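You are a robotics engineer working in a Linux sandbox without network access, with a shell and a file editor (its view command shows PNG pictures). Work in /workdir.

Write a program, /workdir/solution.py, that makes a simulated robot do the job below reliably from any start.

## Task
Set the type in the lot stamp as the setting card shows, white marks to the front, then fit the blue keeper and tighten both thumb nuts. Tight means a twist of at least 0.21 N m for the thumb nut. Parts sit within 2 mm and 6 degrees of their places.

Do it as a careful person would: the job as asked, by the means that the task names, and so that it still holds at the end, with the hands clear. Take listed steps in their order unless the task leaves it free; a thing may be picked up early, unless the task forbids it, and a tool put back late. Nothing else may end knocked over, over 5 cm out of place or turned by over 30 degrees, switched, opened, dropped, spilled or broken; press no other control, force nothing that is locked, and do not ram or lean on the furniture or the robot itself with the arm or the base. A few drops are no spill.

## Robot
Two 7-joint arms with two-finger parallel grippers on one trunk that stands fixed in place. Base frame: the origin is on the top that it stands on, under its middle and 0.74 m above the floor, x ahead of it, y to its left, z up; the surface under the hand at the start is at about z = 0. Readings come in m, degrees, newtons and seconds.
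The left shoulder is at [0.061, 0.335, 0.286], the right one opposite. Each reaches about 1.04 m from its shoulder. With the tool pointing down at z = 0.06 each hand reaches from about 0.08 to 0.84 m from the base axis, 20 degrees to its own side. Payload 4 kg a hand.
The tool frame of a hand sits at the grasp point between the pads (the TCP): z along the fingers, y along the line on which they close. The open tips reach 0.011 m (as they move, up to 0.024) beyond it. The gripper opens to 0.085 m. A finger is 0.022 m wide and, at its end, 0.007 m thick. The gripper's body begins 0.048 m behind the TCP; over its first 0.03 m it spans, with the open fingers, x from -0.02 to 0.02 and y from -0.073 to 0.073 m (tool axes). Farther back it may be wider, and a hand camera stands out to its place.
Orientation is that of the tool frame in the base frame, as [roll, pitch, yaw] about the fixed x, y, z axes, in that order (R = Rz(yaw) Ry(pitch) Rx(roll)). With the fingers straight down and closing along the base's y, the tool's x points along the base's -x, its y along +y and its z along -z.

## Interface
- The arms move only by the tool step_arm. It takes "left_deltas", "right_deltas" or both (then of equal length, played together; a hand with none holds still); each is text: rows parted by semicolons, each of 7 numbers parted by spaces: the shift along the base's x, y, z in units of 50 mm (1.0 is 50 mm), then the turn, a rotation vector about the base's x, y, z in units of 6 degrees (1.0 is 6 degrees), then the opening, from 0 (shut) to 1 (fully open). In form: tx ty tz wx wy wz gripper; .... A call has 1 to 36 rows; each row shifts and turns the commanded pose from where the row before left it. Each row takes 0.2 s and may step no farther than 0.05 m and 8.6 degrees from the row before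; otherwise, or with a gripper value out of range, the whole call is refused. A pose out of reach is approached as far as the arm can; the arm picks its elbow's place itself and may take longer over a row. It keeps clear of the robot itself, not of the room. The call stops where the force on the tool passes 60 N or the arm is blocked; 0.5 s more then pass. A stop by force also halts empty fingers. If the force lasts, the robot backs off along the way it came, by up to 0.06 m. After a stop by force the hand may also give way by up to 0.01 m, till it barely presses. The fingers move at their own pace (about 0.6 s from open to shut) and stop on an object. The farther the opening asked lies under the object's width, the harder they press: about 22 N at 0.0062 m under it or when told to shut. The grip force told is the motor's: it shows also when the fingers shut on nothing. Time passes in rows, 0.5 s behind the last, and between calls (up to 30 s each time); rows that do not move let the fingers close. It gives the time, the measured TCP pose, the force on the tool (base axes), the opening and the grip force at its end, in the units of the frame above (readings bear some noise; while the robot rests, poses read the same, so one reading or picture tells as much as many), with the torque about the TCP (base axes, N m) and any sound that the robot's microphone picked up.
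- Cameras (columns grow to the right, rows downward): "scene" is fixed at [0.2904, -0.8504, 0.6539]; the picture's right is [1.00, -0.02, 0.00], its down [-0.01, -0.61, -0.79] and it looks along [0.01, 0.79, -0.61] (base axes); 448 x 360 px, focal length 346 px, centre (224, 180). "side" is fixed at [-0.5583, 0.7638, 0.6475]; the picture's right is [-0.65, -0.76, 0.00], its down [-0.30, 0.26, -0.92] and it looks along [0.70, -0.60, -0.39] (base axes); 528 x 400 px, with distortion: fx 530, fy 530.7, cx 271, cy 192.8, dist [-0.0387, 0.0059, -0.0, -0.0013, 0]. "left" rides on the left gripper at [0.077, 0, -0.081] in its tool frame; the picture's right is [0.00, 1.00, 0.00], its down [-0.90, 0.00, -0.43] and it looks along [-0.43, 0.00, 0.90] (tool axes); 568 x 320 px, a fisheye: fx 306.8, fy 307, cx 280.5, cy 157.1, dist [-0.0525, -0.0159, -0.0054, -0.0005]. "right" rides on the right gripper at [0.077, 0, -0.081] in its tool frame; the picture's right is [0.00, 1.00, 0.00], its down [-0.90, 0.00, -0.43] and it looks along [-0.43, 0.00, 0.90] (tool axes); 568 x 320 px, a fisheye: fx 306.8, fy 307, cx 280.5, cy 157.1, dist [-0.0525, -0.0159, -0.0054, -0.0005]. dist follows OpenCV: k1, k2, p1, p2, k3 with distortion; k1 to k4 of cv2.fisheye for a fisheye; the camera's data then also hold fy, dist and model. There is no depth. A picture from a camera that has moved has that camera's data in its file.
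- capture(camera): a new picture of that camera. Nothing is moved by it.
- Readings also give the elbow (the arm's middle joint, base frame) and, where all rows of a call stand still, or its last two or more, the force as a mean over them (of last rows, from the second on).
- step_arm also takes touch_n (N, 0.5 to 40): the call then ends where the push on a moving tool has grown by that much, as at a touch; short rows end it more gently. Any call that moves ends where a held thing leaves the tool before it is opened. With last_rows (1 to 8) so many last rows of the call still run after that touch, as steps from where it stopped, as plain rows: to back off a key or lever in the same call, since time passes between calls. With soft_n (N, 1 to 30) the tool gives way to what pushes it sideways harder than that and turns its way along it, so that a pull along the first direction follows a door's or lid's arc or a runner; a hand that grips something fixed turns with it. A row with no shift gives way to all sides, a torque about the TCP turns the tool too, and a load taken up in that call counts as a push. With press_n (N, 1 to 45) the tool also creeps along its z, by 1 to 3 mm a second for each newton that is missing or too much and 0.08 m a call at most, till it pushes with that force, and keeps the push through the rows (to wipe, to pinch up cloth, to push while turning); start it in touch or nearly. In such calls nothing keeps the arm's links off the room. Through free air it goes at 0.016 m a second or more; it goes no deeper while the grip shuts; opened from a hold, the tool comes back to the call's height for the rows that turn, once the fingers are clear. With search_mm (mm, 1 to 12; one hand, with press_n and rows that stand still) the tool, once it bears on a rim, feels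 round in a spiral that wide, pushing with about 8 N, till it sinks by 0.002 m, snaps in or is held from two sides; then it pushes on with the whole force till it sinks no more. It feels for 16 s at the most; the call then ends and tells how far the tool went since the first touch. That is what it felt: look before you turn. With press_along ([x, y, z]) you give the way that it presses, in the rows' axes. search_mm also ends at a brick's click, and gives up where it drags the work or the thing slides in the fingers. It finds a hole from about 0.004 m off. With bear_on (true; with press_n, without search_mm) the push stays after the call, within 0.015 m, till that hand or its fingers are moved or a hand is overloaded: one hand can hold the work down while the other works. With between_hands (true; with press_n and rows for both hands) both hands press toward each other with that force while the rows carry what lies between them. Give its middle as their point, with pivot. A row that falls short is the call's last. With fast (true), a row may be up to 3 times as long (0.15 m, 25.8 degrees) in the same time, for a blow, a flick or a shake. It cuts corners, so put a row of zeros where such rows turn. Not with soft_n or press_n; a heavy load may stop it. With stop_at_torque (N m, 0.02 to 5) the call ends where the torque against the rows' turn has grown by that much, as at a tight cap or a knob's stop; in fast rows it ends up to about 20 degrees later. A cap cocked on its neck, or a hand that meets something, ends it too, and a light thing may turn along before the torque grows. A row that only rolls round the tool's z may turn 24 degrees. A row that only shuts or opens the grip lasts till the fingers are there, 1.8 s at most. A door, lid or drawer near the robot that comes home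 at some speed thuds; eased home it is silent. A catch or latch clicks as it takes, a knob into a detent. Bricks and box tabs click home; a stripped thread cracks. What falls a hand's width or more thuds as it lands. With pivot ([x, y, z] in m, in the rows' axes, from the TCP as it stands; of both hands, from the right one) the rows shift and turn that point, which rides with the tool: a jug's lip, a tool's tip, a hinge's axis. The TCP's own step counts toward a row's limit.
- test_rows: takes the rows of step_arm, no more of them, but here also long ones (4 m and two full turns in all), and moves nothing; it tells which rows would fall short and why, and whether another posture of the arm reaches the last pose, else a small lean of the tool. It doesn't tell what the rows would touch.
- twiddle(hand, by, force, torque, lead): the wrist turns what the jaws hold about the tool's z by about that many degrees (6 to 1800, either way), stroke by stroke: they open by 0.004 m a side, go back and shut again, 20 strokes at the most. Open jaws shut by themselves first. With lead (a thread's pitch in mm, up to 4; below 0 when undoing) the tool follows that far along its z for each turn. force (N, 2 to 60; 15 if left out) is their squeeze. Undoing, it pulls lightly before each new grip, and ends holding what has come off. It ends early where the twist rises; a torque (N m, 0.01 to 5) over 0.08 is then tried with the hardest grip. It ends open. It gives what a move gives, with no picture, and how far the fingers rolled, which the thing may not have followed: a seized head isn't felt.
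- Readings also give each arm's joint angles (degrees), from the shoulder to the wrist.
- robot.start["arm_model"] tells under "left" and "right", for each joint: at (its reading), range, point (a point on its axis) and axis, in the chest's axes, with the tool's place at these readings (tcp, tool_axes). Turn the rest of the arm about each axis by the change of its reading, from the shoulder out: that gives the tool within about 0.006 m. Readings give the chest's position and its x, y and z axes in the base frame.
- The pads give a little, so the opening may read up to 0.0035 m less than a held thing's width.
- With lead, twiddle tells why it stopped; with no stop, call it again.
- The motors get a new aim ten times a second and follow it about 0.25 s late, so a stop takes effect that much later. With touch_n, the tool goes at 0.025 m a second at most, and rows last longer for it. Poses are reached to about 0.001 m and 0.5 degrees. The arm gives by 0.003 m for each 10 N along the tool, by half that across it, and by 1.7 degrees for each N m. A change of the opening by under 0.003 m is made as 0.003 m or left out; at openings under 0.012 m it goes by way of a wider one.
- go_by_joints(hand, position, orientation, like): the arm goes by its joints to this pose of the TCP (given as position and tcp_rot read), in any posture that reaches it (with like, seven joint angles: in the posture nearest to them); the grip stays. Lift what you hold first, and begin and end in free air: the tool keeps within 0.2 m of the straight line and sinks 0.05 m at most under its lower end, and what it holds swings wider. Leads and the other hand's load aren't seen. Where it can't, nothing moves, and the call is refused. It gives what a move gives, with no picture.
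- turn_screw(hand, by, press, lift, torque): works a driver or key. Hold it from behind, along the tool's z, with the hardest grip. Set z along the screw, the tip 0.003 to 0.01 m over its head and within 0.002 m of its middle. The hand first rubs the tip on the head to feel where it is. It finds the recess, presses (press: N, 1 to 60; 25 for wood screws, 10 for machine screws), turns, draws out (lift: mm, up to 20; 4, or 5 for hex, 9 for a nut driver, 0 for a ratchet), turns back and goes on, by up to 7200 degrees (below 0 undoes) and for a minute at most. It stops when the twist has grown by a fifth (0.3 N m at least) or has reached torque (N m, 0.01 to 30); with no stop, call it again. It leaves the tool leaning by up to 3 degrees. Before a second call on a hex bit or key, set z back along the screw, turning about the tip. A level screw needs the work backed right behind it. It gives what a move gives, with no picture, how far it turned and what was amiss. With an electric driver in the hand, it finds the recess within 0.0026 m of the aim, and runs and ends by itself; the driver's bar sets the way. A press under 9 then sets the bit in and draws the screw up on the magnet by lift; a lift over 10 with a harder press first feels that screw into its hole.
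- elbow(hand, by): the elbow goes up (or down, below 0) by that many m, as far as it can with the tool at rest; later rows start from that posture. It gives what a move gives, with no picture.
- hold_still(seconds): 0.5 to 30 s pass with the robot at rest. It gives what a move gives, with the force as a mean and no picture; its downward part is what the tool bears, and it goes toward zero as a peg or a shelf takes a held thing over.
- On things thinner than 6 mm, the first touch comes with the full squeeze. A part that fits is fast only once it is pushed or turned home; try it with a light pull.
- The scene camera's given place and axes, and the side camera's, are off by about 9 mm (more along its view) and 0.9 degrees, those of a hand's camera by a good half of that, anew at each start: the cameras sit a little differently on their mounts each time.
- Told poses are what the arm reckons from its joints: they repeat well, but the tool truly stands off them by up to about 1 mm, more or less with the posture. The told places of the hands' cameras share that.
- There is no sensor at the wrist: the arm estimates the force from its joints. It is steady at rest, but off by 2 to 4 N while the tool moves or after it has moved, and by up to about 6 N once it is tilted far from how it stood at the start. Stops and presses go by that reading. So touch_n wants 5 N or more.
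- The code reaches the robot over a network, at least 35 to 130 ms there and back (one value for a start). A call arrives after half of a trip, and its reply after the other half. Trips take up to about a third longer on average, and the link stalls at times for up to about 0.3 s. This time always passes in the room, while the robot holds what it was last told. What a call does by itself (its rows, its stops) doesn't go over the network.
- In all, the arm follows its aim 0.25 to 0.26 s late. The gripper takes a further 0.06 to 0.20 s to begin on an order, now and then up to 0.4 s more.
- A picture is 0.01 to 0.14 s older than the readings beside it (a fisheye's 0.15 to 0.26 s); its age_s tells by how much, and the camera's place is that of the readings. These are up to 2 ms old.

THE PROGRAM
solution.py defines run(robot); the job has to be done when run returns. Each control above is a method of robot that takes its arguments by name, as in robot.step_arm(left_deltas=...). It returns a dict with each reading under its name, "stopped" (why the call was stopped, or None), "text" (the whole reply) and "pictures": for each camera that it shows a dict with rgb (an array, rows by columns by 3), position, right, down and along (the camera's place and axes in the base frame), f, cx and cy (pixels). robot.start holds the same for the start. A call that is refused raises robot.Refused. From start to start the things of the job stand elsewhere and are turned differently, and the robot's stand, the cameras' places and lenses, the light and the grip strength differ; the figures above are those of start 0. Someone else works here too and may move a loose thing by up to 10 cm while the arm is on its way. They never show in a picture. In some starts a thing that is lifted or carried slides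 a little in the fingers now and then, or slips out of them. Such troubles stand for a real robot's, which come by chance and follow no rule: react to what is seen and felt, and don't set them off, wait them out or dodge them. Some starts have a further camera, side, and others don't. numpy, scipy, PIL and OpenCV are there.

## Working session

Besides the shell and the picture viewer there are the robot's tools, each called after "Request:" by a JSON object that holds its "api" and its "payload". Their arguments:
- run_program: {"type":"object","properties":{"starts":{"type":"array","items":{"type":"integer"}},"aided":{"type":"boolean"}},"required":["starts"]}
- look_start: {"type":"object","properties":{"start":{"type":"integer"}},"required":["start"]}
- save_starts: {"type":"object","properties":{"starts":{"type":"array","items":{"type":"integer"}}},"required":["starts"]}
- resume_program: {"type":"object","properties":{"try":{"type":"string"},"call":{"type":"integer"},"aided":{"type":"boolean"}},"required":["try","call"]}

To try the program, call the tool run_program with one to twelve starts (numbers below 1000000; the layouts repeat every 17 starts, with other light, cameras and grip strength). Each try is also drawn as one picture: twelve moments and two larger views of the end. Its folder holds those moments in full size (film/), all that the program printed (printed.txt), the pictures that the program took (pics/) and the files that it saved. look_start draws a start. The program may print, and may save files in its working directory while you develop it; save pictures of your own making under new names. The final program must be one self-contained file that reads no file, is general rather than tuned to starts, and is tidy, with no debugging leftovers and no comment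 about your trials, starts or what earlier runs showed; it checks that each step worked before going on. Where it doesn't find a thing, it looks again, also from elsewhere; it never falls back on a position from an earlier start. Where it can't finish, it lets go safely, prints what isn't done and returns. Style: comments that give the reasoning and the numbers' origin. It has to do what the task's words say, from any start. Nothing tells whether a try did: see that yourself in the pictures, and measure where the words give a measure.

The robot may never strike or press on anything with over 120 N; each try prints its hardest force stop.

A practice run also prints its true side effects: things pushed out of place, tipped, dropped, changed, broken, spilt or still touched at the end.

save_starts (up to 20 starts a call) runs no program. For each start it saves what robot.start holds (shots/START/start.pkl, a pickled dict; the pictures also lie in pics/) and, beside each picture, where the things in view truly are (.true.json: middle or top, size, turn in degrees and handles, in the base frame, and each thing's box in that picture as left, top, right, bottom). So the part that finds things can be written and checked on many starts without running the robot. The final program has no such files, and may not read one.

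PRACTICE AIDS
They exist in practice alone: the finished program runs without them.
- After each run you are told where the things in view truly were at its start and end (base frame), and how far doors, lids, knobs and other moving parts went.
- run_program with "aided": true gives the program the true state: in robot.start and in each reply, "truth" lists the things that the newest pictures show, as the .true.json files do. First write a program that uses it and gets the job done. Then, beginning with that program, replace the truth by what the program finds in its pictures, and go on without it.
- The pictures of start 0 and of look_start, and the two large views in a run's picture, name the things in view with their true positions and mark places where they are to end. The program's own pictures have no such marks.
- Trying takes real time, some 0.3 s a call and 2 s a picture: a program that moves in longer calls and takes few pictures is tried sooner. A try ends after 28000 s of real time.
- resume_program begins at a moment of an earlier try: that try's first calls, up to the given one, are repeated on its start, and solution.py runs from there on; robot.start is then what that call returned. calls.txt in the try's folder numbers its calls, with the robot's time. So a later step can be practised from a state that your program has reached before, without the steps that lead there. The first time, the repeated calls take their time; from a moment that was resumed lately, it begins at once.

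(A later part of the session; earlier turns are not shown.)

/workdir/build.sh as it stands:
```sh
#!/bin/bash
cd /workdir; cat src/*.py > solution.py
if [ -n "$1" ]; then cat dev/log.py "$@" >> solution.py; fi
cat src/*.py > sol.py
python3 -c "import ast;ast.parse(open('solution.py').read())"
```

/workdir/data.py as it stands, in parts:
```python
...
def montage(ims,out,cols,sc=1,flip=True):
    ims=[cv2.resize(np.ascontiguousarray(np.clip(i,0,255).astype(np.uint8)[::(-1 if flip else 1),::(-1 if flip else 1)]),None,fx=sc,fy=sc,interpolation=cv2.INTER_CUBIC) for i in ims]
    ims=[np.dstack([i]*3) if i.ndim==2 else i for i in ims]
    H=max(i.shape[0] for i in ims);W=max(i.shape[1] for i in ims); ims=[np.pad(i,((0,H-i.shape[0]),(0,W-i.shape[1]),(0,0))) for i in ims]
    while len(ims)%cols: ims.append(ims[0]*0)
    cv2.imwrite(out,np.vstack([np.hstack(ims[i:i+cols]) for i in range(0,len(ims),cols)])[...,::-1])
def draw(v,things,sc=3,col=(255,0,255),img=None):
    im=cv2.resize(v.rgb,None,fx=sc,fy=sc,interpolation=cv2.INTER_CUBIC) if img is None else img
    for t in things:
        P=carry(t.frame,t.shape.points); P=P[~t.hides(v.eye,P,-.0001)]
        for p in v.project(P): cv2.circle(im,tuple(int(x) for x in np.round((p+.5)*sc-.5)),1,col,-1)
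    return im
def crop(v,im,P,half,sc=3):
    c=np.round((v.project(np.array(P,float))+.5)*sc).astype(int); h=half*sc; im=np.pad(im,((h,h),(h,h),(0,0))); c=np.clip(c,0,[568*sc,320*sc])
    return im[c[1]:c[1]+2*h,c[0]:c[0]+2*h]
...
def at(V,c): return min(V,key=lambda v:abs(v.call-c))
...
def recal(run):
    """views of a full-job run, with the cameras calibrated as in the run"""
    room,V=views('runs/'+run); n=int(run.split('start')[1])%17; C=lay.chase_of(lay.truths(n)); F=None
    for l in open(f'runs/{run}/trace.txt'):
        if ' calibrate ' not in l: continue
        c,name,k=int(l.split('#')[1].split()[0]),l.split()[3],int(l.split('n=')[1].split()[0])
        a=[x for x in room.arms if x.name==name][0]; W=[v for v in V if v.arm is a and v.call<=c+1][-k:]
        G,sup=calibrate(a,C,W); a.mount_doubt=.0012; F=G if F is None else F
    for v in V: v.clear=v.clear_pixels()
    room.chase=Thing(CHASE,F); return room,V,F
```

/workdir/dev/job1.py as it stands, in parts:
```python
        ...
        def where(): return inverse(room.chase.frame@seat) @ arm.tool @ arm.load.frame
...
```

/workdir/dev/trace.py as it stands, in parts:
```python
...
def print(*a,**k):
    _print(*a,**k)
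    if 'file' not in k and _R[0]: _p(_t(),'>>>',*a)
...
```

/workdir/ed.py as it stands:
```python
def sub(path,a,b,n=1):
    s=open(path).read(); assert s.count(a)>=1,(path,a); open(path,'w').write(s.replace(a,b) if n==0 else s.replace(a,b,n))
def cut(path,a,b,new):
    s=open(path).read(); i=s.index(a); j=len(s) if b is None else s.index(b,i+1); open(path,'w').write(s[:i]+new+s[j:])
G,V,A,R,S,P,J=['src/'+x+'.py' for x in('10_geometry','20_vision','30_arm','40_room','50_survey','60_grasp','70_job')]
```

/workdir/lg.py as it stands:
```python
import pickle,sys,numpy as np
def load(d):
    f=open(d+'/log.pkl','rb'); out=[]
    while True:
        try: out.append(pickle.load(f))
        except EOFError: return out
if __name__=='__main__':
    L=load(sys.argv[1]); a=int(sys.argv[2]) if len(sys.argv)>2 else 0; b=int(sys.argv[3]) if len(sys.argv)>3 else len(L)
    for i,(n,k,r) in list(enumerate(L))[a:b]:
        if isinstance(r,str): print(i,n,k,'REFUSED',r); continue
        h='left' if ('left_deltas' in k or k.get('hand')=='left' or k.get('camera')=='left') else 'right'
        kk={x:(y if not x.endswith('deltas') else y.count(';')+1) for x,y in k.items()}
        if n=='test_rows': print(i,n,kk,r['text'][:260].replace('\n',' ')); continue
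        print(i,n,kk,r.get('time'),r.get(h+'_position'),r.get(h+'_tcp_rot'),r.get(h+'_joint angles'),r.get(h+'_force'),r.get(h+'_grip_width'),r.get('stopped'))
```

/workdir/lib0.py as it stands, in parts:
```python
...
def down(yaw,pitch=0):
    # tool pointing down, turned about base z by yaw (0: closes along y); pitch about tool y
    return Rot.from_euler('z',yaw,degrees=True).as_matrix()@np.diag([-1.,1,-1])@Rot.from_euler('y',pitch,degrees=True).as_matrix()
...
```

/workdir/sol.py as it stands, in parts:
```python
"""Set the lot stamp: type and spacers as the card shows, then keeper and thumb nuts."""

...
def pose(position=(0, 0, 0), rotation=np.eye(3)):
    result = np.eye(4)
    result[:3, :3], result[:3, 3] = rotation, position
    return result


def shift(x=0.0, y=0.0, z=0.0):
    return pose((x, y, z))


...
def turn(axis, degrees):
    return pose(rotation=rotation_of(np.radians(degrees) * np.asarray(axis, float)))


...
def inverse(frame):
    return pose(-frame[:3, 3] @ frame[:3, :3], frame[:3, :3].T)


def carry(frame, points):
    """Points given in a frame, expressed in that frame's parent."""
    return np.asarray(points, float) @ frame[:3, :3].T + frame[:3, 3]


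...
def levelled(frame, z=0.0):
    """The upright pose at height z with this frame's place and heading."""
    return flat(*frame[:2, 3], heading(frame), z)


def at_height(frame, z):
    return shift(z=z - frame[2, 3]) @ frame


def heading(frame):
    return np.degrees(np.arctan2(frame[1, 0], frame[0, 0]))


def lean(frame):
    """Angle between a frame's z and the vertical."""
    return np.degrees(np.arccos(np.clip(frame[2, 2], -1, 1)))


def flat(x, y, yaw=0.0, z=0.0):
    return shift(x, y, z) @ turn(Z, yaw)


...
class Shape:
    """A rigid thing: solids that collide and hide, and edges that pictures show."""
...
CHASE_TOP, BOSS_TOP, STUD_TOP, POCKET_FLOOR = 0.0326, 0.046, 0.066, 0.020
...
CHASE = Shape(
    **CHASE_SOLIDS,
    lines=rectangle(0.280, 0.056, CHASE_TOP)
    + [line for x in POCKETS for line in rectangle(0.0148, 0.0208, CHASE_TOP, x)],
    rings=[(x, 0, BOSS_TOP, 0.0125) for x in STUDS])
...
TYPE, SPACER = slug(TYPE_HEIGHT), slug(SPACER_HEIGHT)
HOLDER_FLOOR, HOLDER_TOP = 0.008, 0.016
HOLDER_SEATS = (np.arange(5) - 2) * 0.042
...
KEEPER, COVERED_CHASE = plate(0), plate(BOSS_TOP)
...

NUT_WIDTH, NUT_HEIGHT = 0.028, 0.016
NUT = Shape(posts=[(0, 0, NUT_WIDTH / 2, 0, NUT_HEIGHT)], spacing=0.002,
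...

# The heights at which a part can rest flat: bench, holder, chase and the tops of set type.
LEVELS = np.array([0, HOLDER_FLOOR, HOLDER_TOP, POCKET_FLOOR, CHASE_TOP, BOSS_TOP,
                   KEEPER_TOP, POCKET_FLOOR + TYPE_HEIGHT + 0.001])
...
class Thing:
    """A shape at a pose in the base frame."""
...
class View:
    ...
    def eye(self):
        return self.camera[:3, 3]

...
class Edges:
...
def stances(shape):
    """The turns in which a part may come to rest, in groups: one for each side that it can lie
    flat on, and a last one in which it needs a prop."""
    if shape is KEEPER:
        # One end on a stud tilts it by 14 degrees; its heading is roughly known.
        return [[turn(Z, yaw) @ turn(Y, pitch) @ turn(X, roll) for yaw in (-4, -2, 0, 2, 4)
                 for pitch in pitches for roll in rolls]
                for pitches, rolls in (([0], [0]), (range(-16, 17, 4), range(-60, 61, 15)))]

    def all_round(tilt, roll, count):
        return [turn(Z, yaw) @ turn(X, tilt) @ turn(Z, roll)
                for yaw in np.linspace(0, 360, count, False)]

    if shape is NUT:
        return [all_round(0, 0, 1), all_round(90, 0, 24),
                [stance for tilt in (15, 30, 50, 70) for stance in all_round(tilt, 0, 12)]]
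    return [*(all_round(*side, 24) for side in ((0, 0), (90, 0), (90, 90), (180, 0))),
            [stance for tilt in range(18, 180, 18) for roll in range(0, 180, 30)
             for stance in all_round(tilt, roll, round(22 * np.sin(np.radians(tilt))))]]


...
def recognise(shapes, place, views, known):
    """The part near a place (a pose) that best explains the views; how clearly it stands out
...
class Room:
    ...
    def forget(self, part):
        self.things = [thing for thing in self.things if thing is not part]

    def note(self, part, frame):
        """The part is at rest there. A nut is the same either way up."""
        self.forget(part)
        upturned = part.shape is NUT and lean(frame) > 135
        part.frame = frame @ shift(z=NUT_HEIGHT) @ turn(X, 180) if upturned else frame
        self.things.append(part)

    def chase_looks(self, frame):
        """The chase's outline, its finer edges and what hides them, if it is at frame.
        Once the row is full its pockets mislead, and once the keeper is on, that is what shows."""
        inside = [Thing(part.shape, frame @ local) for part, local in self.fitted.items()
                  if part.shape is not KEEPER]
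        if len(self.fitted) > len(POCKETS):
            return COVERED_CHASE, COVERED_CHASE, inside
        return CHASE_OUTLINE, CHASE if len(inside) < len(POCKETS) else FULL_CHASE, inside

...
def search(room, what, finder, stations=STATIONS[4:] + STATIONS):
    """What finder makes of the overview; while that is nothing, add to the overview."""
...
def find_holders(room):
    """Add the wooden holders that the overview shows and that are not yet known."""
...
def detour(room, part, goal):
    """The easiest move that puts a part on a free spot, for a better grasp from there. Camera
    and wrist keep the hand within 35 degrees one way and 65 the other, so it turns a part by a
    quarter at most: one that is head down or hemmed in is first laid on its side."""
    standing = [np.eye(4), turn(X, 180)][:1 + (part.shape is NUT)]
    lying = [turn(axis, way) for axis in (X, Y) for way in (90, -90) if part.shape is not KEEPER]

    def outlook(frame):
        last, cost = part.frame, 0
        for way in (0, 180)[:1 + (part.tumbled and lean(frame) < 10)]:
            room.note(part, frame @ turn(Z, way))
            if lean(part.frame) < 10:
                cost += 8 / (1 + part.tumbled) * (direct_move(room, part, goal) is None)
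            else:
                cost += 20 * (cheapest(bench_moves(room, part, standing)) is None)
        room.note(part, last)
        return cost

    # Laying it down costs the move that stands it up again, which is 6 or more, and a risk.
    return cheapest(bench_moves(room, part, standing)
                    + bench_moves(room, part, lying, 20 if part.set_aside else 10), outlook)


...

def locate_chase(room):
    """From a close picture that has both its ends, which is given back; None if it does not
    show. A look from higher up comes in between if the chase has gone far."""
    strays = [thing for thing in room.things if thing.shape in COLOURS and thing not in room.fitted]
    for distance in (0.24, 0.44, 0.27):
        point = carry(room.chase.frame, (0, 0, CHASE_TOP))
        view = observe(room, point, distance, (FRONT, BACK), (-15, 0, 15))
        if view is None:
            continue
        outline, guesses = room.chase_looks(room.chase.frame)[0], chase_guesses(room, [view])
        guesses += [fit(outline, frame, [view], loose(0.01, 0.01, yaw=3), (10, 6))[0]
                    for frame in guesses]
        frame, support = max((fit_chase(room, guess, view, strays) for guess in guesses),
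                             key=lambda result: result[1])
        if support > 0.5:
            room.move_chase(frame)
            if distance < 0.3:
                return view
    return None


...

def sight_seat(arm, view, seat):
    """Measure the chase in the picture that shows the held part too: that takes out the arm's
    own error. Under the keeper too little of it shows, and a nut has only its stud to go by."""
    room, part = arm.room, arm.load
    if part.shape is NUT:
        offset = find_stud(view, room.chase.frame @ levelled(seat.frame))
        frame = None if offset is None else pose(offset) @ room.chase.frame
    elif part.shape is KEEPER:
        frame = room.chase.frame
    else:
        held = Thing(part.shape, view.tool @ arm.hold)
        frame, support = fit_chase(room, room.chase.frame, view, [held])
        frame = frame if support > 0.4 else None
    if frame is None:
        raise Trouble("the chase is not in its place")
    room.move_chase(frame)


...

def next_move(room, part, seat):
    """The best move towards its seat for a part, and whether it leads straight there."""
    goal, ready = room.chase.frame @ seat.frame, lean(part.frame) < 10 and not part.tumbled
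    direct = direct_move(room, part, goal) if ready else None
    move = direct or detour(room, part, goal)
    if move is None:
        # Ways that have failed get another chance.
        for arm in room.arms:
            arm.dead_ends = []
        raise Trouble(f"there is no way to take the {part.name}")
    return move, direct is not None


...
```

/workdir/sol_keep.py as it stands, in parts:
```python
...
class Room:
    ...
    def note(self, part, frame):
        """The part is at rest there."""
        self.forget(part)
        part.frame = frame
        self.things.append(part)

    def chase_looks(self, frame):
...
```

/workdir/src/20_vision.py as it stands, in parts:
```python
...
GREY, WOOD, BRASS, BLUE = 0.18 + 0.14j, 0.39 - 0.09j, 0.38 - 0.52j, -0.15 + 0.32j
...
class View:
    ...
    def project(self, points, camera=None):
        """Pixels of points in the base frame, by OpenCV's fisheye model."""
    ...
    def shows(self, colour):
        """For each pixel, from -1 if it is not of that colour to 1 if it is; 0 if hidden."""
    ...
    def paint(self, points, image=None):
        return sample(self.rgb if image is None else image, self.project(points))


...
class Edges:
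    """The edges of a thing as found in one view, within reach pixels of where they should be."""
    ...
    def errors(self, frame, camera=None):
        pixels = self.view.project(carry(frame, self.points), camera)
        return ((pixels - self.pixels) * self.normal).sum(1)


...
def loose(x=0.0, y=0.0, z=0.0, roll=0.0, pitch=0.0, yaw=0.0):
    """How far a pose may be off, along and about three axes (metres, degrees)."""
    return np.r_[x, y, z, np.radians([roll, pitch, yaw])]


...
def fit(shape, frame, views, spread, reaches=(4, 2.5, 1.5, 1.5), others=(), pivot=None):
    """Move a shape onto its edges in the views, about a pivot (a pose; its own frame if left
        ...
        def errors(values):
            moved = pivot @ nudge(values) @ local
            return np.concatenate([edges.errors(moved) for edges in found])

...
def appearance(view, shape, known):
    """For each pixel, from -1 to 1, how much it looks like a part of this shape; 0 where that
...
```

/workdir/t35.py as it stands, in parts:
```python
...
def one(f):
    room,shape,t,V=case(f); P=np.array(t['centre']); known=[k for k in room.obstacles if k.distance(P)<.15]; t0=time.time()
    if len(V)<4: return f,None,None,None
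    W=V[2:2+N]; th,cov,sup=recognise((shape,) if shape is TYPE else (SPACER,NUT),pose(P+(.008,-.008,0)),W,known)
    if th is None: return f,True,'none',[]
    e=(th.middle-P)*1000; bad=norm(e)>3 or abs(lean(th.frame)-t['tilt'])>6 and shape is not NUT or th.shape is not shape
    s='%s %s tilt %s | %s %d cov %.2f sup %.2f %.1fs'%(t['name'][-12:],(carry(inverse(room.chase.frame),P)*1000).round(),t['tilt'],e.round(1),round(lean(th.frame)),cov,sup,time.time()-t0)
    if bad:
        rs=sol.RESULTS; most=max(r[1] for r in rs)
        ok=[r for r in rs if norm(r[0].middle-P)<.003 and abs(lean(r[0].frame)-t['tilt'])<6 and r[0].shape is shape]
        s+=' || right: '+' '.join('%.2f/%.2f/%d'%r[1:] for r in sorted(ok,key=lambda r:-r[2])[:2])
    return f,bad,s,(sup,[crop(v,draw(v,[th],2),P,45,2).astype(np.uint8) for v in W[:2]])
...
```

View /workdir/m.png

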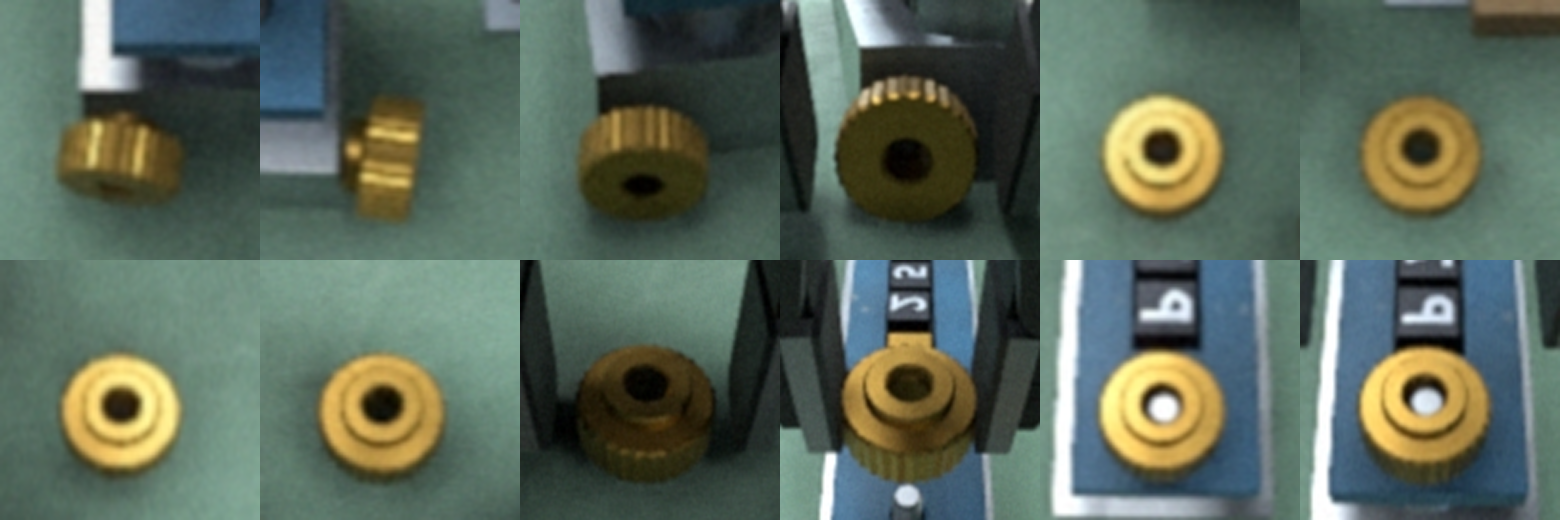

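```bash
cd /workdir && cat > t44.py <<'E'
from data import *
import pickle
room,V,F=recal('041_start22')
keep=[v for v in V if 1298<=v.call<=1320 or 1345<=v.call<=1370]
print([(v.call,round(v.opening,3)) for v in keep])
def nut(h,r,R=.0134,hole=.0049,H=.016):
    return Shape(posts=[(0,0,.014,h,H),(0,0,r,0,h)],spacing=.002,rings=[(0,0,H,R),(0,0,h,R),(0,0,H,hole),(0,0,0,hole),(0,0,0,r),(0,0,h,r)])
flip=[v for v in keep if v.call>1345][:5]; edge=[v for v in keep if v.call<1320][:5]
Ff=F@flat(.184,-.023,0,0)@shift(z=.016)@turn(X,180); Ff=at_height(Ff,.016)
res=[]
for h in (.003,.004,.0045,.005,.006):
  for r in (.007,.0075,.008,.0085,.009):
    s=nut(h,r); out=[]
    for v in flip:
        f,sup=fit(s,Ff,[v],loose(.003,.003),(4,2.5,1.5,1.5)); out.append(sup)
    f,sup=fit(s,Ff,flip[:3],loose(.003,.003),(4,2.5,1.5,1.5))
    print(h,r,np.round(out,2),round(sup,2))
E
python3 t44.py
```

```text
[(1302, 0.085), (1307, 0.085), (1312, 0.037), (1316, 0.037), (1350, 0.085), (1355, 0.085), (1359, 0.085), (1363, 0.037), (1367, 0.037)]
0.003 0.007 [0.74 0.77 0.73 0.71 0.51] 0.73
0.003 0.0075 [0.96 0.92 0.95 0.95 0.47] 0.88
0.003 0.008 [0.95 0.99 0.91 0.87 0.49] 0.92
0.003 0.0085 [0.83 0.87 0.89 0.83 0.51] 0.88
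0.003 0.009 [0.83 0.88 0.87 0.92 0.62] 0.82
0.004 0.007 [0.84 0.73 0.78 0.73 0.57] 0.8
0.004 0.0075 [0.95 1.   1.   0.94 0.59] 0.9
0.004 0.008 [0.99 0.97 0.97 0.92 0.61] 0.95
0.004 0.0085 [0.85 0.93 0.96 0.87 0.73] 0.91
0.004 0.009 [0.93 0.83 0.9  0.96 0.65] 0.88
0.0045 0.007 [0.86 0.76 0.82 0.78 0.59] 0.82
0.0045 0.0075 [0.94 0.98 0.97 0.91 0.61] 0.91
0.0045 0.008 [0.97 0.94 0.99 0.93 0.56] 0.95
0.0045 0.0085 [0.84 0.94 0.94 0.93 0.64] 0.89
0.0045 0.009 [0.94 0.84 0.94 0.94 0.71] 0.89
0.005 0.007 [0.84 0.78 0.84 0.78 0.46] 0.82
0.005 0.0075 [0.9  0.94 0.9  0.88 0.58] 0.91
0.005 0.008 [0.94 0.95 0.99 0.94 0.54] 0.95
0.005 0.0085 [0.83 0.95 0.95 0.91 0.61] 0.9
0.005 0.009 [0.92 0.82 0.96 0.94 0.63] 0.88
0.006 0.007 [0.78 0.8  0.8  0.78 0.33] 0.78
0.006 0.0075 [0.84 0.88 0.86 0.78 0.39] 0.91
0.006 0.008 [0.85 0.91 0.92 0.85 0.44] 0.89
0.006 0.0085 [0.84 0.91 0.89 0.91 0.42] 0.92
0.006 0.009 [0.91 0.81 0.94 0.91 0.43] 0.82
```

```bash
cd /workdir && cat > t44.py <<'E'
from data import *
room,V,F=recal('041_start22')
keep=[v for v in V if 1298<=v.call<=1320 or 1345<=v.call<=1380]
del V
def nut(h,r,R=.0134,hole=.0049,H=.016,R2=None):
    return Shape(posts=[(0,0,.014,h,H),(0,0,r,0,h)],spacing=.001,rings=[(0,0,H,R),(0,0,h,R2 or R),(0,0,H,hole),(0,0,0,hole),(0,0,0,r),(0,0,h,r)])
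flip=[v for v in keep if v.call>1345][:5]; edge=[v for v in keep if v.call<1320][:4]
Ff=F@flat(.184,-.023,0,0)@shift(z=.016)@turn(X,180); Ff=at_height(Ff,.016)
Fe=at_height(F@flat(.1414,-.0184,81.1,0),.014)@turn(X,90)@shift(z=-.008)
from scipy.optimize import least_squares
for name,W,f0 in(('flip',flip,Ff),('edge',edge,Fe),('edge2',edge,Fe@shift(z=.016)@turn(X,180))):
  for v in W:
    s=nut(.0045,.008)
    f,sup=max((fit(s,f0@shift(z=dz),[v],loose(.003,.003,yaw=5),(4,2.5,1.5,1.5),pivot=pose(carry(f0,s.middle))) for dz in ((0,) if name=='flip' else (-.004,0,.004))),key=lambda r:r[1])
    E=Edges(v,s,f,1.5); P0=E.points.copy(); rad=np.hypot(P0[:,0],P0[:,1])
    def err(x):
        P=P0.copy(); isR=np.isclose(rad,.0134); isr=np.isclose(rad,.008); ish=np.isclose(P0[:,2],.0045)
        k=np.where(isR,x[0]/.0134,np.where(isr,x[1]/.008,x[2]/.0049)); P[:,:2]*=k[:,None]; P[ish,2]=x[3]; E.points=P
        return E.errors(shift(x[4],x[5])@f)
    r=least_squares(err,[.0134,.008,.0049,.0045,0,0],loss='soft_l1',f_scale=.4,x_scale=.001)
    print(name,v.call,'sup %.2f'%sup,(r.x*1000).round(2))
E
python3 t44.py
```

```text
flip 1350 sup 0.97 [ 1.334e+01  7.830e+00  4.340e+00  3.270e+00 -1.000e-02 -2.100e-01]
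flip 1355 sup 0.98 [13.21  7.86  4.38  3.95 -0.06  0.02]
flip 1359 sup 0.97 [13.31  7.88  4.4   3.81  0.02  0.09]
flip 1363 sup 0.96 [1.326e+01 8.010e+00 4.430e+00 4.200e+00 1.000e-02 3.000e-02]
flip 1367 sup 0.59 [13.35  8.27  4.7   4.15  0.22 -0.03]
edge 1302 sup 0.51 [13.13  7.76  4.32  4.51 -0.21  0.05]
edge 1307 sup 0.61 [12.03  7.99  4.94  4.67 -0.17 -0.04]
edge 1312 sup 0.50 [ 1.337e+01 -9.437e+01  4.690e+00  7.226e+01  5.000e-02  8.000e-02]
edge 1316 sup 0.87 [ 1.339e+01 -8.391e+01  5.000e+00 -7.520e+01 -1.000e-02 -6.000e-02]
edge2 1302 sup 0.58 [13.8   7.7   5.5   5.02 -0.08 -0.59]
edge2 1307 sup 0.72 [13.26  8.29  4.82  4.54 -0.12 -0.05]
edge2 1312 sup 0.46 [13.08  7.85  4.67  4.09  0.08  0.11]
edge2 1316 sup 0.29 [13.55  8.48  4.89  3.22  0.18  0.89]
```

```bash
cd /workdir && cp -r src src_bak4 && cat > e.py <<'E'
from ed import *
cut(G,'NUT_WIDTH, NUT_HEIGHT =','\n# The heights at which','''# The nut is a knurled disc on a collar, and takes to the thread only with the collar down.
NUT_WIDTH, NUT_HEIGHT, COLLAR = 0.028, 0.016, 0.004
NUT = Shape(posts=[(0, 0, NUT_WIDTH / 2, COLLAR, NUT_HEIGHT), (0, 0, 0.008, 0, NUT_HEIGHT)],
            rings=[(0, 0, *ring) for ring in (
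                (0, 0.0044), (0, 0.008), (COLLAR, 0.008), (COLLAR, 0.0134),
                (NUT_HEIGHT, 0.0134), (NUT_HEIGHT, 0.0049))], spacing=0.002)
UPTURNED = shift(z=NUT_HEIGHT) @ turn(X, 180)
''')
sub(V,'''        return [all_round(0, 0, 1), all_round(90, 0, 24),
                [stance for tilt in (15, 30, 50, 70) for stance in all_round(tilt, 0, 12)]]''',
'''        return [all_round(0, 0, 1), all_round(90, 0, 24), all_round(180, 0, 1),
                [stance for tilt in range(18, 180, 18) for stance in all_round(tilt, 0, 12)]]''')
cut(R,'        """The part is at rest there. A nut','\n    def chase_looks','''        """The part is at rest there."""
        self.forget(part)
        part.frame = frame
        self.things.append(part)
''')
sub(P,"    standing = [np.eye(4), turn(X, 180)][:1 + (part.shape is NUT)]\n","    standing = [np.eye(4)]\n")
E
python3 e.py && ./build.sh dev/trace.py && cat > t45.py <<'E'
from data import *
import sol
room,V,F=recal('041_start22')
keep={v.call:v for v in V if 1298<=v.call<=1320 or 1345<=v.call<=1400}
del V
F=levelled(flat(.3758,-.1298,-90.0)); chase=Thing(CHASE,F); keeper=Thing(KEEPER,F@shift(z=BOSS_TOP)); known=[chase,keeper]
def c(Fr):
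    Fr=inverse(F)@Fr; return '(%.1f %.1f %.1f|%.1f %.1f)'%(*(Fr[:3,3]*1000),heading(Fr),lean(Fr))
ims=[]
for calls,pl,more in(((1302,1307),(.15,-.02,.035),(1312,1316)),((1350,1355),(.18,-.02,.035),(1359,1363,1367)),((1350,1355,1359),(.18,-.02,.035),())):
    W=[keep[k] for k in calls]
    part,cov,sup=recognise((SPACER,NUT),pose(carry(F,pl)),W,known); print(calls,c(part.frame),cov,sup)
    for k in (calls+more if more else ()):
        v=keep[k]
        r=[fit(NUT,part.frame@u,[v],loose(.003,.003,yaw=4),(6,4,2.5,1.5),known,pose(part.middle)) for u in (np.eye(4),UPTURNED)]
        print('  ',k,[round(x[1],2) for x in r])
        ims.append(crop(v,draw(v,[Thing(NUT,r[0][0])],4),part.middle,40 if v.opening>.08 or k in(1312,1363) else 50,4))
montage(ims,'m.png',5)
E
python3 t45.py
```

```text
(1302, 1307) (141.2 -18.9 14.0|81.2 90.0) 0.7491798105828548 0.9379310344827586
   1302 [np.float64(0.94), np.float64(0.49)]
   1307 [np.float64(0.88), np.float64(0.51)]
   1312 [np.float64(0.81), np.float64(0.3)]
   1316 [np.float64(0.84), np.float64(0.31)]
(1350, 1355) (184.1 -23.7 16.0|94.0 180.0) 0.8800722042495268 0.9625668449197861
   1350 [np.float64(0.99), np.float64(0.88)]
   1355 [np.float64(0.98), np.float64(0.82)]
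   1359 [np.float64(0.96), np.float64(0.88)]
   1363 [np.float64(0.95), np.float64(0.82)]
   1367 [np.float64(0.69), np.float64(0.26)]
(1350, 1355, 1359) (184.1 -23.6 16.0|95.2 180.0) 0.8802025756611553 0.975177304964539
```

View /workdir/m.png

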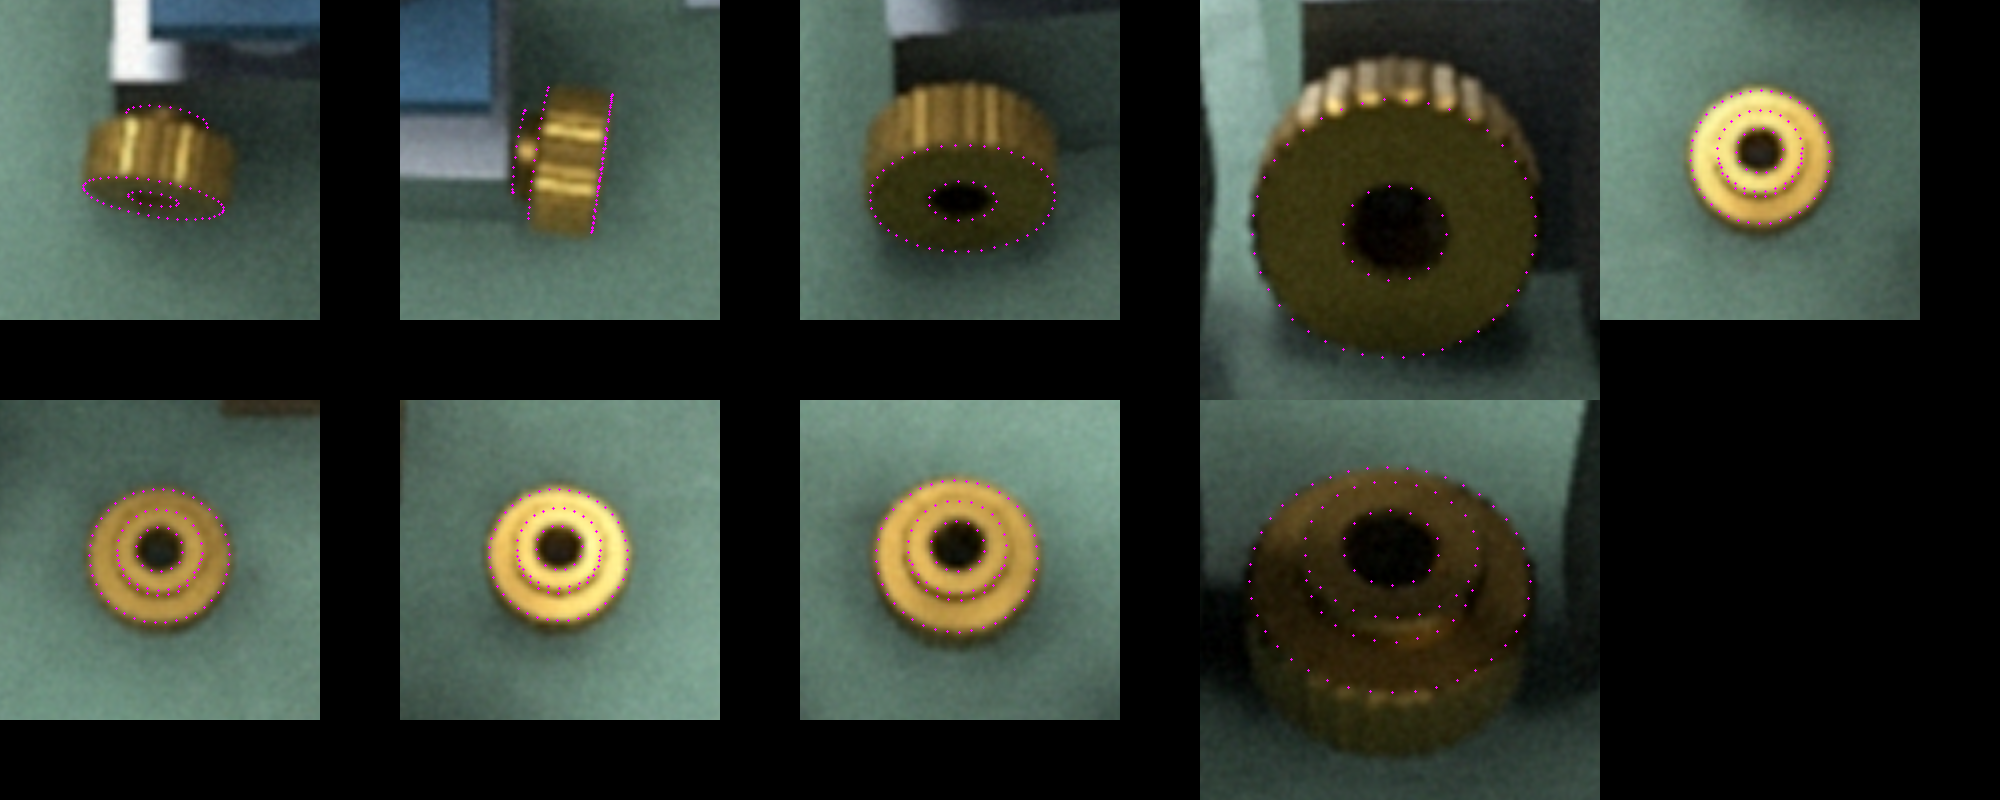

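```bash
cd /workdir && cat > t46.py <<'E'
from data import *
import sys,re
run=sys.argv[1]
room,V,F=recal(run); isnut=False; out=[]
for l in open(f'runs/{run}/trace.txt'):
    m=re.search(r'\((-?[\d.]+), (-?[\d.]+), (-?[\d.]+)\)$',l.strip())
    if m and('sight_seat' in l or 'locate_chase' in l): x,y,h=map(float,m.groups()); F=flat(x/1000,y/1000,h)
    if 'next_move' in l: isnut='thumb nut' in l
    if isnut and ' confirm True' in l:
        c=int(l.split('#')[1].split()[0]); x,y,z,h,t=map(float,re.search(r'\((.*?)\)',l).group(1).replace('|',' ').split())
        if t>5 or z<-2: continue
        v=at(V,c); f=F@flat(x/1000,y/1000,h,z/1000)
        r=[fit(NUT,f@u,[v],loose(.003,.003,yaw=4),(6,4,2.5,1.5),[],pose(carry(f,NUT.middle)))[1] for u in (np.eye(4),UPTURNED)]
        out.append('%.2f/%.2f'%tuple(r))
print(run,*out)
E
export OMP_NUM_THREADS=1 OPENBLAS_NUM_THREADS=1; ls -d runs/03[6-9]* runs/041* | xargs -n1 basename | xargs -P2 -n1 python3 t46.py 2>&1 | tail -40
```

```text
036_start19 0.98/0.50 1.00/0.35 1.00/0.54 1.00/0.33
036_start0 0.84/0.41 0.93/0.28 0.96/0.44 1.00/0.30
036_start21 0.98/0.49 1.00/0.39 0.96/0.51 0.98/0.38
036_start28 1.00/0.54 1.00/0.41 0.95/0.53 0.82/0.35 0.95/0.49 1.00/0.39
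037_start22 0.74/0.48 0.86/0.46 0.81/0.24 0.95/0.53 0.86/0.24
037_start23 0.95/0.41 1.00/0.34
037_start26
037_start24 0.91/0.51 0.75/0.20 0.91/0.44 0.77/0.28
037_start29
037_start30 1.00/0.49 1.00/0.29 0.84/0.36 0.91/0.32
037_start31 0.00/0.00 0.72/0.48 0.89/0.43 0.91/0.43 0.00/0.00 1.00/0.46 0.98/0.50 1.00/0.52 0.98/0.43
Traceback (most recent call last):
  File "/workdir/t46.py", line 4, in <module>
    room,V,F=recal(run); isnut=False; out=[]
             ~~~~~^^^^^
  File "/workdir/data.py", line 52, in recal
    room,V=views('runs/'+run); n=int(run.split('start')[1])%17; C=lay.chase_of(lay.truths(n)); F=None
           ~~~~~^^^^^^^^^^^^^
  File "/workdir/data.py", line 6, in views
    L=lg.load(d); r=R(); r.start=L[0][2]; room=Room(r); out=[]; arms={a.name:a for a in room.arms}; T={}
  File "/workdir/lg.py", line 3, in load
    f=open(d+'/log.pkl','rb'); out=[]
FileNotFoundError: [Errno 2] No such file or directory: 'runs/038_start31/log.pkl'
037_start32 1.00/0.49 0.88/0.44 1.00/0.34 0.98/0.46 1.00/0.48 1.00/0.54 0.98/0.50 1.00/0.46
039_start23
039_start25
039_start26 0.72/0.35 0.82/0.27 0.84/0.35 0.88/0.23
039_start27 0.91/0.48 1.00/0.32 0.96/0.48 0.98/0.32
039_start29 0.98/0.49 0.74/0.22 1.00/0.53 0.70/0.29 1.00/0.49 0.98/0.49
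041_start0 0.95/0.47 1.00/0.33 0.82/0.34 1.00/0.34 1.00/0.54 0.81/0.28 0.98/0.30 0.86/0.41 0.82/0.23
041_start19 0.98/0.51 1.00/0.35 1.00/0.51 1.00/0.31
041_start21 0.91/0.51 1.00/0.35 0.95/0.53 0.96/0.36 1.00/0.54 0.91/0.41 1.00/0.41
041_start22 0.95/0.44 0.88/0.26 0.95/0.51 0.81/0.26 0.89/0.95 0.79/0.68 0.79/0.50 0.86/0.96 0.82/0.72 0.82/0.31 0.84/0.82 0.79/0.52 0.72/0.55 0.84/0.90 0.79/0.56 0.75/0.49 0.88/0.97 0.86/0.78 0.82/0.41 0.86/0.93 0.81/0.62 0.77/0.32 0.91/0.93 0.77/0.77 0.75/0.29 0.91/0.96 0.84/0.81 0.81/0.36 0.84/0.89 0.81/0.70 0.79/0.33 0.84/0.90 0.79/0.53 0.74/0.38 0.86/0.93 0.81/0.63 0.81/0.27 0.93/0.98 0.84/0.79 0.84/0.45 0.88/0.93 0.81/0.60 0.79/0.37 0.88/0.96 0.81/0.79 0.82/0.51 0.86/0.87 0.79/0.63 0.70/0.47 0.84/0.93 0.79/0.65 0.74/0.31 0.84/0.91 0.82/0.77 0.72/0.28 0.88/0.99 0.82/0.82 0.79/0.32 0.89/0.98 0.82/0.81 0.81/0.36 0.91/0.91 0.82/0.65 0.82/0.51 0.86/0.95 0.84/0.72 0.84/0.51 0.86/0.98 0.86/0.66 0.77/0.38 0.82/0.94 0.81/0.61 0.79/0.31 0.89/0.95 0.82/0.74 0.81/0.37 0.84/0.91 0.79/0.61 0.75/0.46 0.86/0.93 0.84/0.64 0.77/0.29 0.84/0.89
```

```bash
cd /workdir && head -40 runs/041_start0/trace.txt | cut -c1-220
```

```text
   4.2 #5 find_chase (array([ 0.364, -0.036]), -90)
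  11.9 #11 look_down [0.   0.12 0.  ]
  19.9 #17 look_down [-0.25 -0.08  0.  ]
  23.9 #21 look_down [ 0.  -0.2  0. ]
  28.4 #25 look_down [ 0.3  -0.08  0.  ]
  64.3 #46 calibrate left n=4 sup 0.98 [ 2.   6.4 13.2]
  90.0 #64 calibrate right n=8 sup 0.91 [-1.8 -2.1 -3.1]
  97.9 #68 find_keeper (114.7 -184.2 -0.0|171.7 0.0)
 125.9 #94 scores [0.87 0.88 0.83 0.91 0.92 0.93 0.87 0.9  0.9  0.88] margins [0.14 0.16 0.   0.17 0.18 0.21 0.21 0.19 0.19 0.  ]
 125.9 #94 sightings n=4 0.46(-30 -115 12) 0.41(210 -95 12) 0.39(280 -90 12) 0.20(440 -10 35) 0.19(470 -10 12)
 138.3 #102 recognise SPACER n=2 cov 0.72 sup 0.90 (-27.2 -114.7 -0.0|93.2 0.0)
 153.5 #110 recognise NUT n=2 cov 0.91 sup 0.96 (209.9 -94.4 -0.0|87.6 0.0)
 182.0 #121 recognise NUT n=2 cov 0.92 sup 0.94 (285.9 -89.9 -0.0|85.9 0.0)
 204.3 #131 recognise SPACER n=2 cov 0.67 sup 0.77 (464.2 -11.5 -0.0|-91.2 0.0)
 204.3 #131 survey 1KPG_3452_7F
 204.3 #131 next_move == pocket 1 piece of type right 8/8 
 236.9 #138 call right go_by_joints  
 241.7 #142 confirm True (-384.1 -80.3 8.0|-0.3 0.0) sup 0.85 like 0.78
 246.5 #146 confirm True (-384.3 -80.7 8.0|0.0 0.0) sup 0.90 like 0.75
 250.8 #149 lift hold (-0.4 -0.0 -40.9|-0.0 -8.0 0.0) w 19.9
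 256.6 #153 sight_load (-93.6 -0.1 81.7|-0.1 0.1) hold (0.0 -0.3 -43.5|-0.0 -8.0 0.0) sup  like 0.99
 256.6 #153 sight_seat sup 0.98 0.78 0.78 0.78 chase (376.0, -28.8, -90.01)
 259.4 #156 sight_load (-93.6 -0.1 36.3|-0.2 0.1) hold (0.0 -0.3 -43.5|-0.0 -8.0 0.0) sup  like 0.97
 259.4 #156 sight_seat sup 0.26 0.78 0.71 0.28 chase (375.7, -28.4, -89.99)
 267.4 #158 wiggle 0.0014 (-93.5 0.1 20.1|-0.1 0.2)
 268.8 #159 insert (-93.5 -0.1 20.1|-0.2 0.1) F [-0.7, 1.6, 0.8]
 272.6 #163 confirm True (-93.4 0.2 20.0|0.0 0.0) sup 0.86 like 0.82
 272.6 #163 next_move == pocket 2 piece of type right 0/0 
 276.9 #167 confirm True (217.3 30.7 8.0|1.1 0.0) sup 0.66 like 0.80
 281.9 #171 confirm True (217.3 30.2 8.0|0.2 0.0) sup 0.88 like 0.87
 286.2 #174 lift hold (-2.8 -0.0 -38.5|-0.0 -0.1 0.0) w 19.9
 292.0 #178 sight_load (-76.6 -0.2 86.8|0.3 0.2) hold (-2.5 -0.2 -38.5|-0.0 -0.1 0.0) sup  like 0.99
 292.0 #178 sight_seat sup 0.84 0.83 0.84 0.83 chase (376.0, -28.5, -89.99)
 294.8 #181 sight_load (-76.3 -0.1 36.9|-0.2 0.3) hold (-2.5 -0.2 -38.5|-0.0 -0.1 0.0) sup  like 0.99
 294.8 #181 sight_seat sup 0.26 0.73 0.75 0.29 chase (375.7, -28.3, -89.96)
 303.1 #183 wiggle 0.0014 (-76.0 -0.1 20.2|-0.0 0.1)
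 304.5 #184 insert (-75.8 -0.1 20.2|0.1 0.2) F [0.1, 0.8, 1.6]
 308.3 #188 confirm True (-76.2 0.2 20.0|0.1 0.0) sup 0.48 like 0.81
 308.3 #188 next_move == pocket 3 piece of type right 0/0 
 312.8 #192 confirm True (259.1 30.7 8.0|1.7 0.0) sup 0.74 like 0.78
```

```bash
cd /workdir && cat > t47.py <<'E'
from data import *
import sys
run=sys.argv[1]
room,V,F=recal(run); n=int(run.split('start')[1])%17
W=[v for v in V if 68<v.call<=95]; print([v.call for v in W])
room.overview=[v for v in V if 6<v.call<30]
room.things=[room.chase]; H=find_holders(room)
ims=[]
for h in H:
    P=carry(h.frame,(0,0,.035)); vs=[v for v in W if norm(v.project(P)-v.centre)<60 and norm(v.eye-P)<.25]
    print(carry(inverse(F),P).round(3),[v.call for v in vs])
    for x in HOLDER_SEATS:
        frame=h.frame@shift(x,0,HOLDER_FLOOR); core=carry(frame,[(a,b,.032) for a in(-.003,.003) for b in(-.003,.003)])
        print('   ',[v.paint(core,v.shows(GREY)).round(1) for v in vs], [round(float(v.paint(carry(frame,TYPE.core),appearance(v,TYPE,())).mean()),2) for v in vs])
    ims+=[draw(v,[h],2) for v in vs]
montage(ims,'m.png',2,.8)
E
python3 t47.py 041_start0
```

```text
[72, 76, 82, 86, 90, 94]
[0.3   0.032 0.035] [72, 76]
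    [array([1., 1., 1., 1.], dtype=float32), array([1., 1., 1., 1.], dtype=float32)] [0.81, 0.71]
    [array([ 1. ,  0.2,  1. , -1. ], dtype=float32), array([1., 1., 1., 1.], dtype=float32)] [0.85, 0.6]
    [array([-1., -1., -1., -1.], dtype=float32), array([1., 1., 1., 1.], dtype=float32)] [0.92, 0.68]
    [array([-1., -1., -1., -1.], dtype=float32), array([-1., -1., -1., -1.], dtype=float32)] [-0.93, -1.0]
    [array([-1., -1., -1., -1.], dtype=float32), array([-1., -1., -1., -1.], dtype=float32)] [-0.97, -1.0]
[-0.3    0.031  0.035] [82, 86]
    [array([1. , 1. , 0.8, 1. ], dtype=float32), array([1., 1., 1., 1.], dtype=float32)] [0.91, 0.94]
    [array([1., 1., 1., 1.], dtype=float32), array([1., 1., 1., 1.], dtype=float32)] [0.9, 0.81]
    [array([1., 1., 1., 1.], dtype=float32), array([1., 1., 1., 1.], dtype=float32)] [0.9, 0.92]
    [array([0.9, 1. , 1. , 1. ], dtype=float32), array([1., 1., 1., 1.], dtype=float32)] [0.9, 0.75]
    [array([0.6, 1. , 1. , 1. ], dtype=float32), array([-0.8, -1. ,  1. ,  0.3], dtype=float32)] [0.84, 0.88]
[-0.301 -0.079  0.035] [90, 94]
    [array([1., 1., 1., 1.], dtype=float32), array([1., 1., 1., 1.], dtype=float32)] [0.92, 0.96]
    [array([1., 1., 1., 1.], dtype=float32), array([1., 1., 1., 1.], dtype=float32)] [0.98, 0.79]
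    [array([ 1. ,  1. ,  0.9, -1. ], dtype=float32), array([1., 1., 1., 1.], dtype=float32)] [0.96, 0.94]
    [array([ 0.8, -1. ,  0.7, -0.1], dtype=float32), array([1., 1., 1., 1.], dtype=float32)] [0.86, 0.45]
    [array([ 1. ,  0.8, -1. , -1. ], dtype=float32), array([1., 1., 1., 1.], dtype=float32)] [0.91, 0.74]
```

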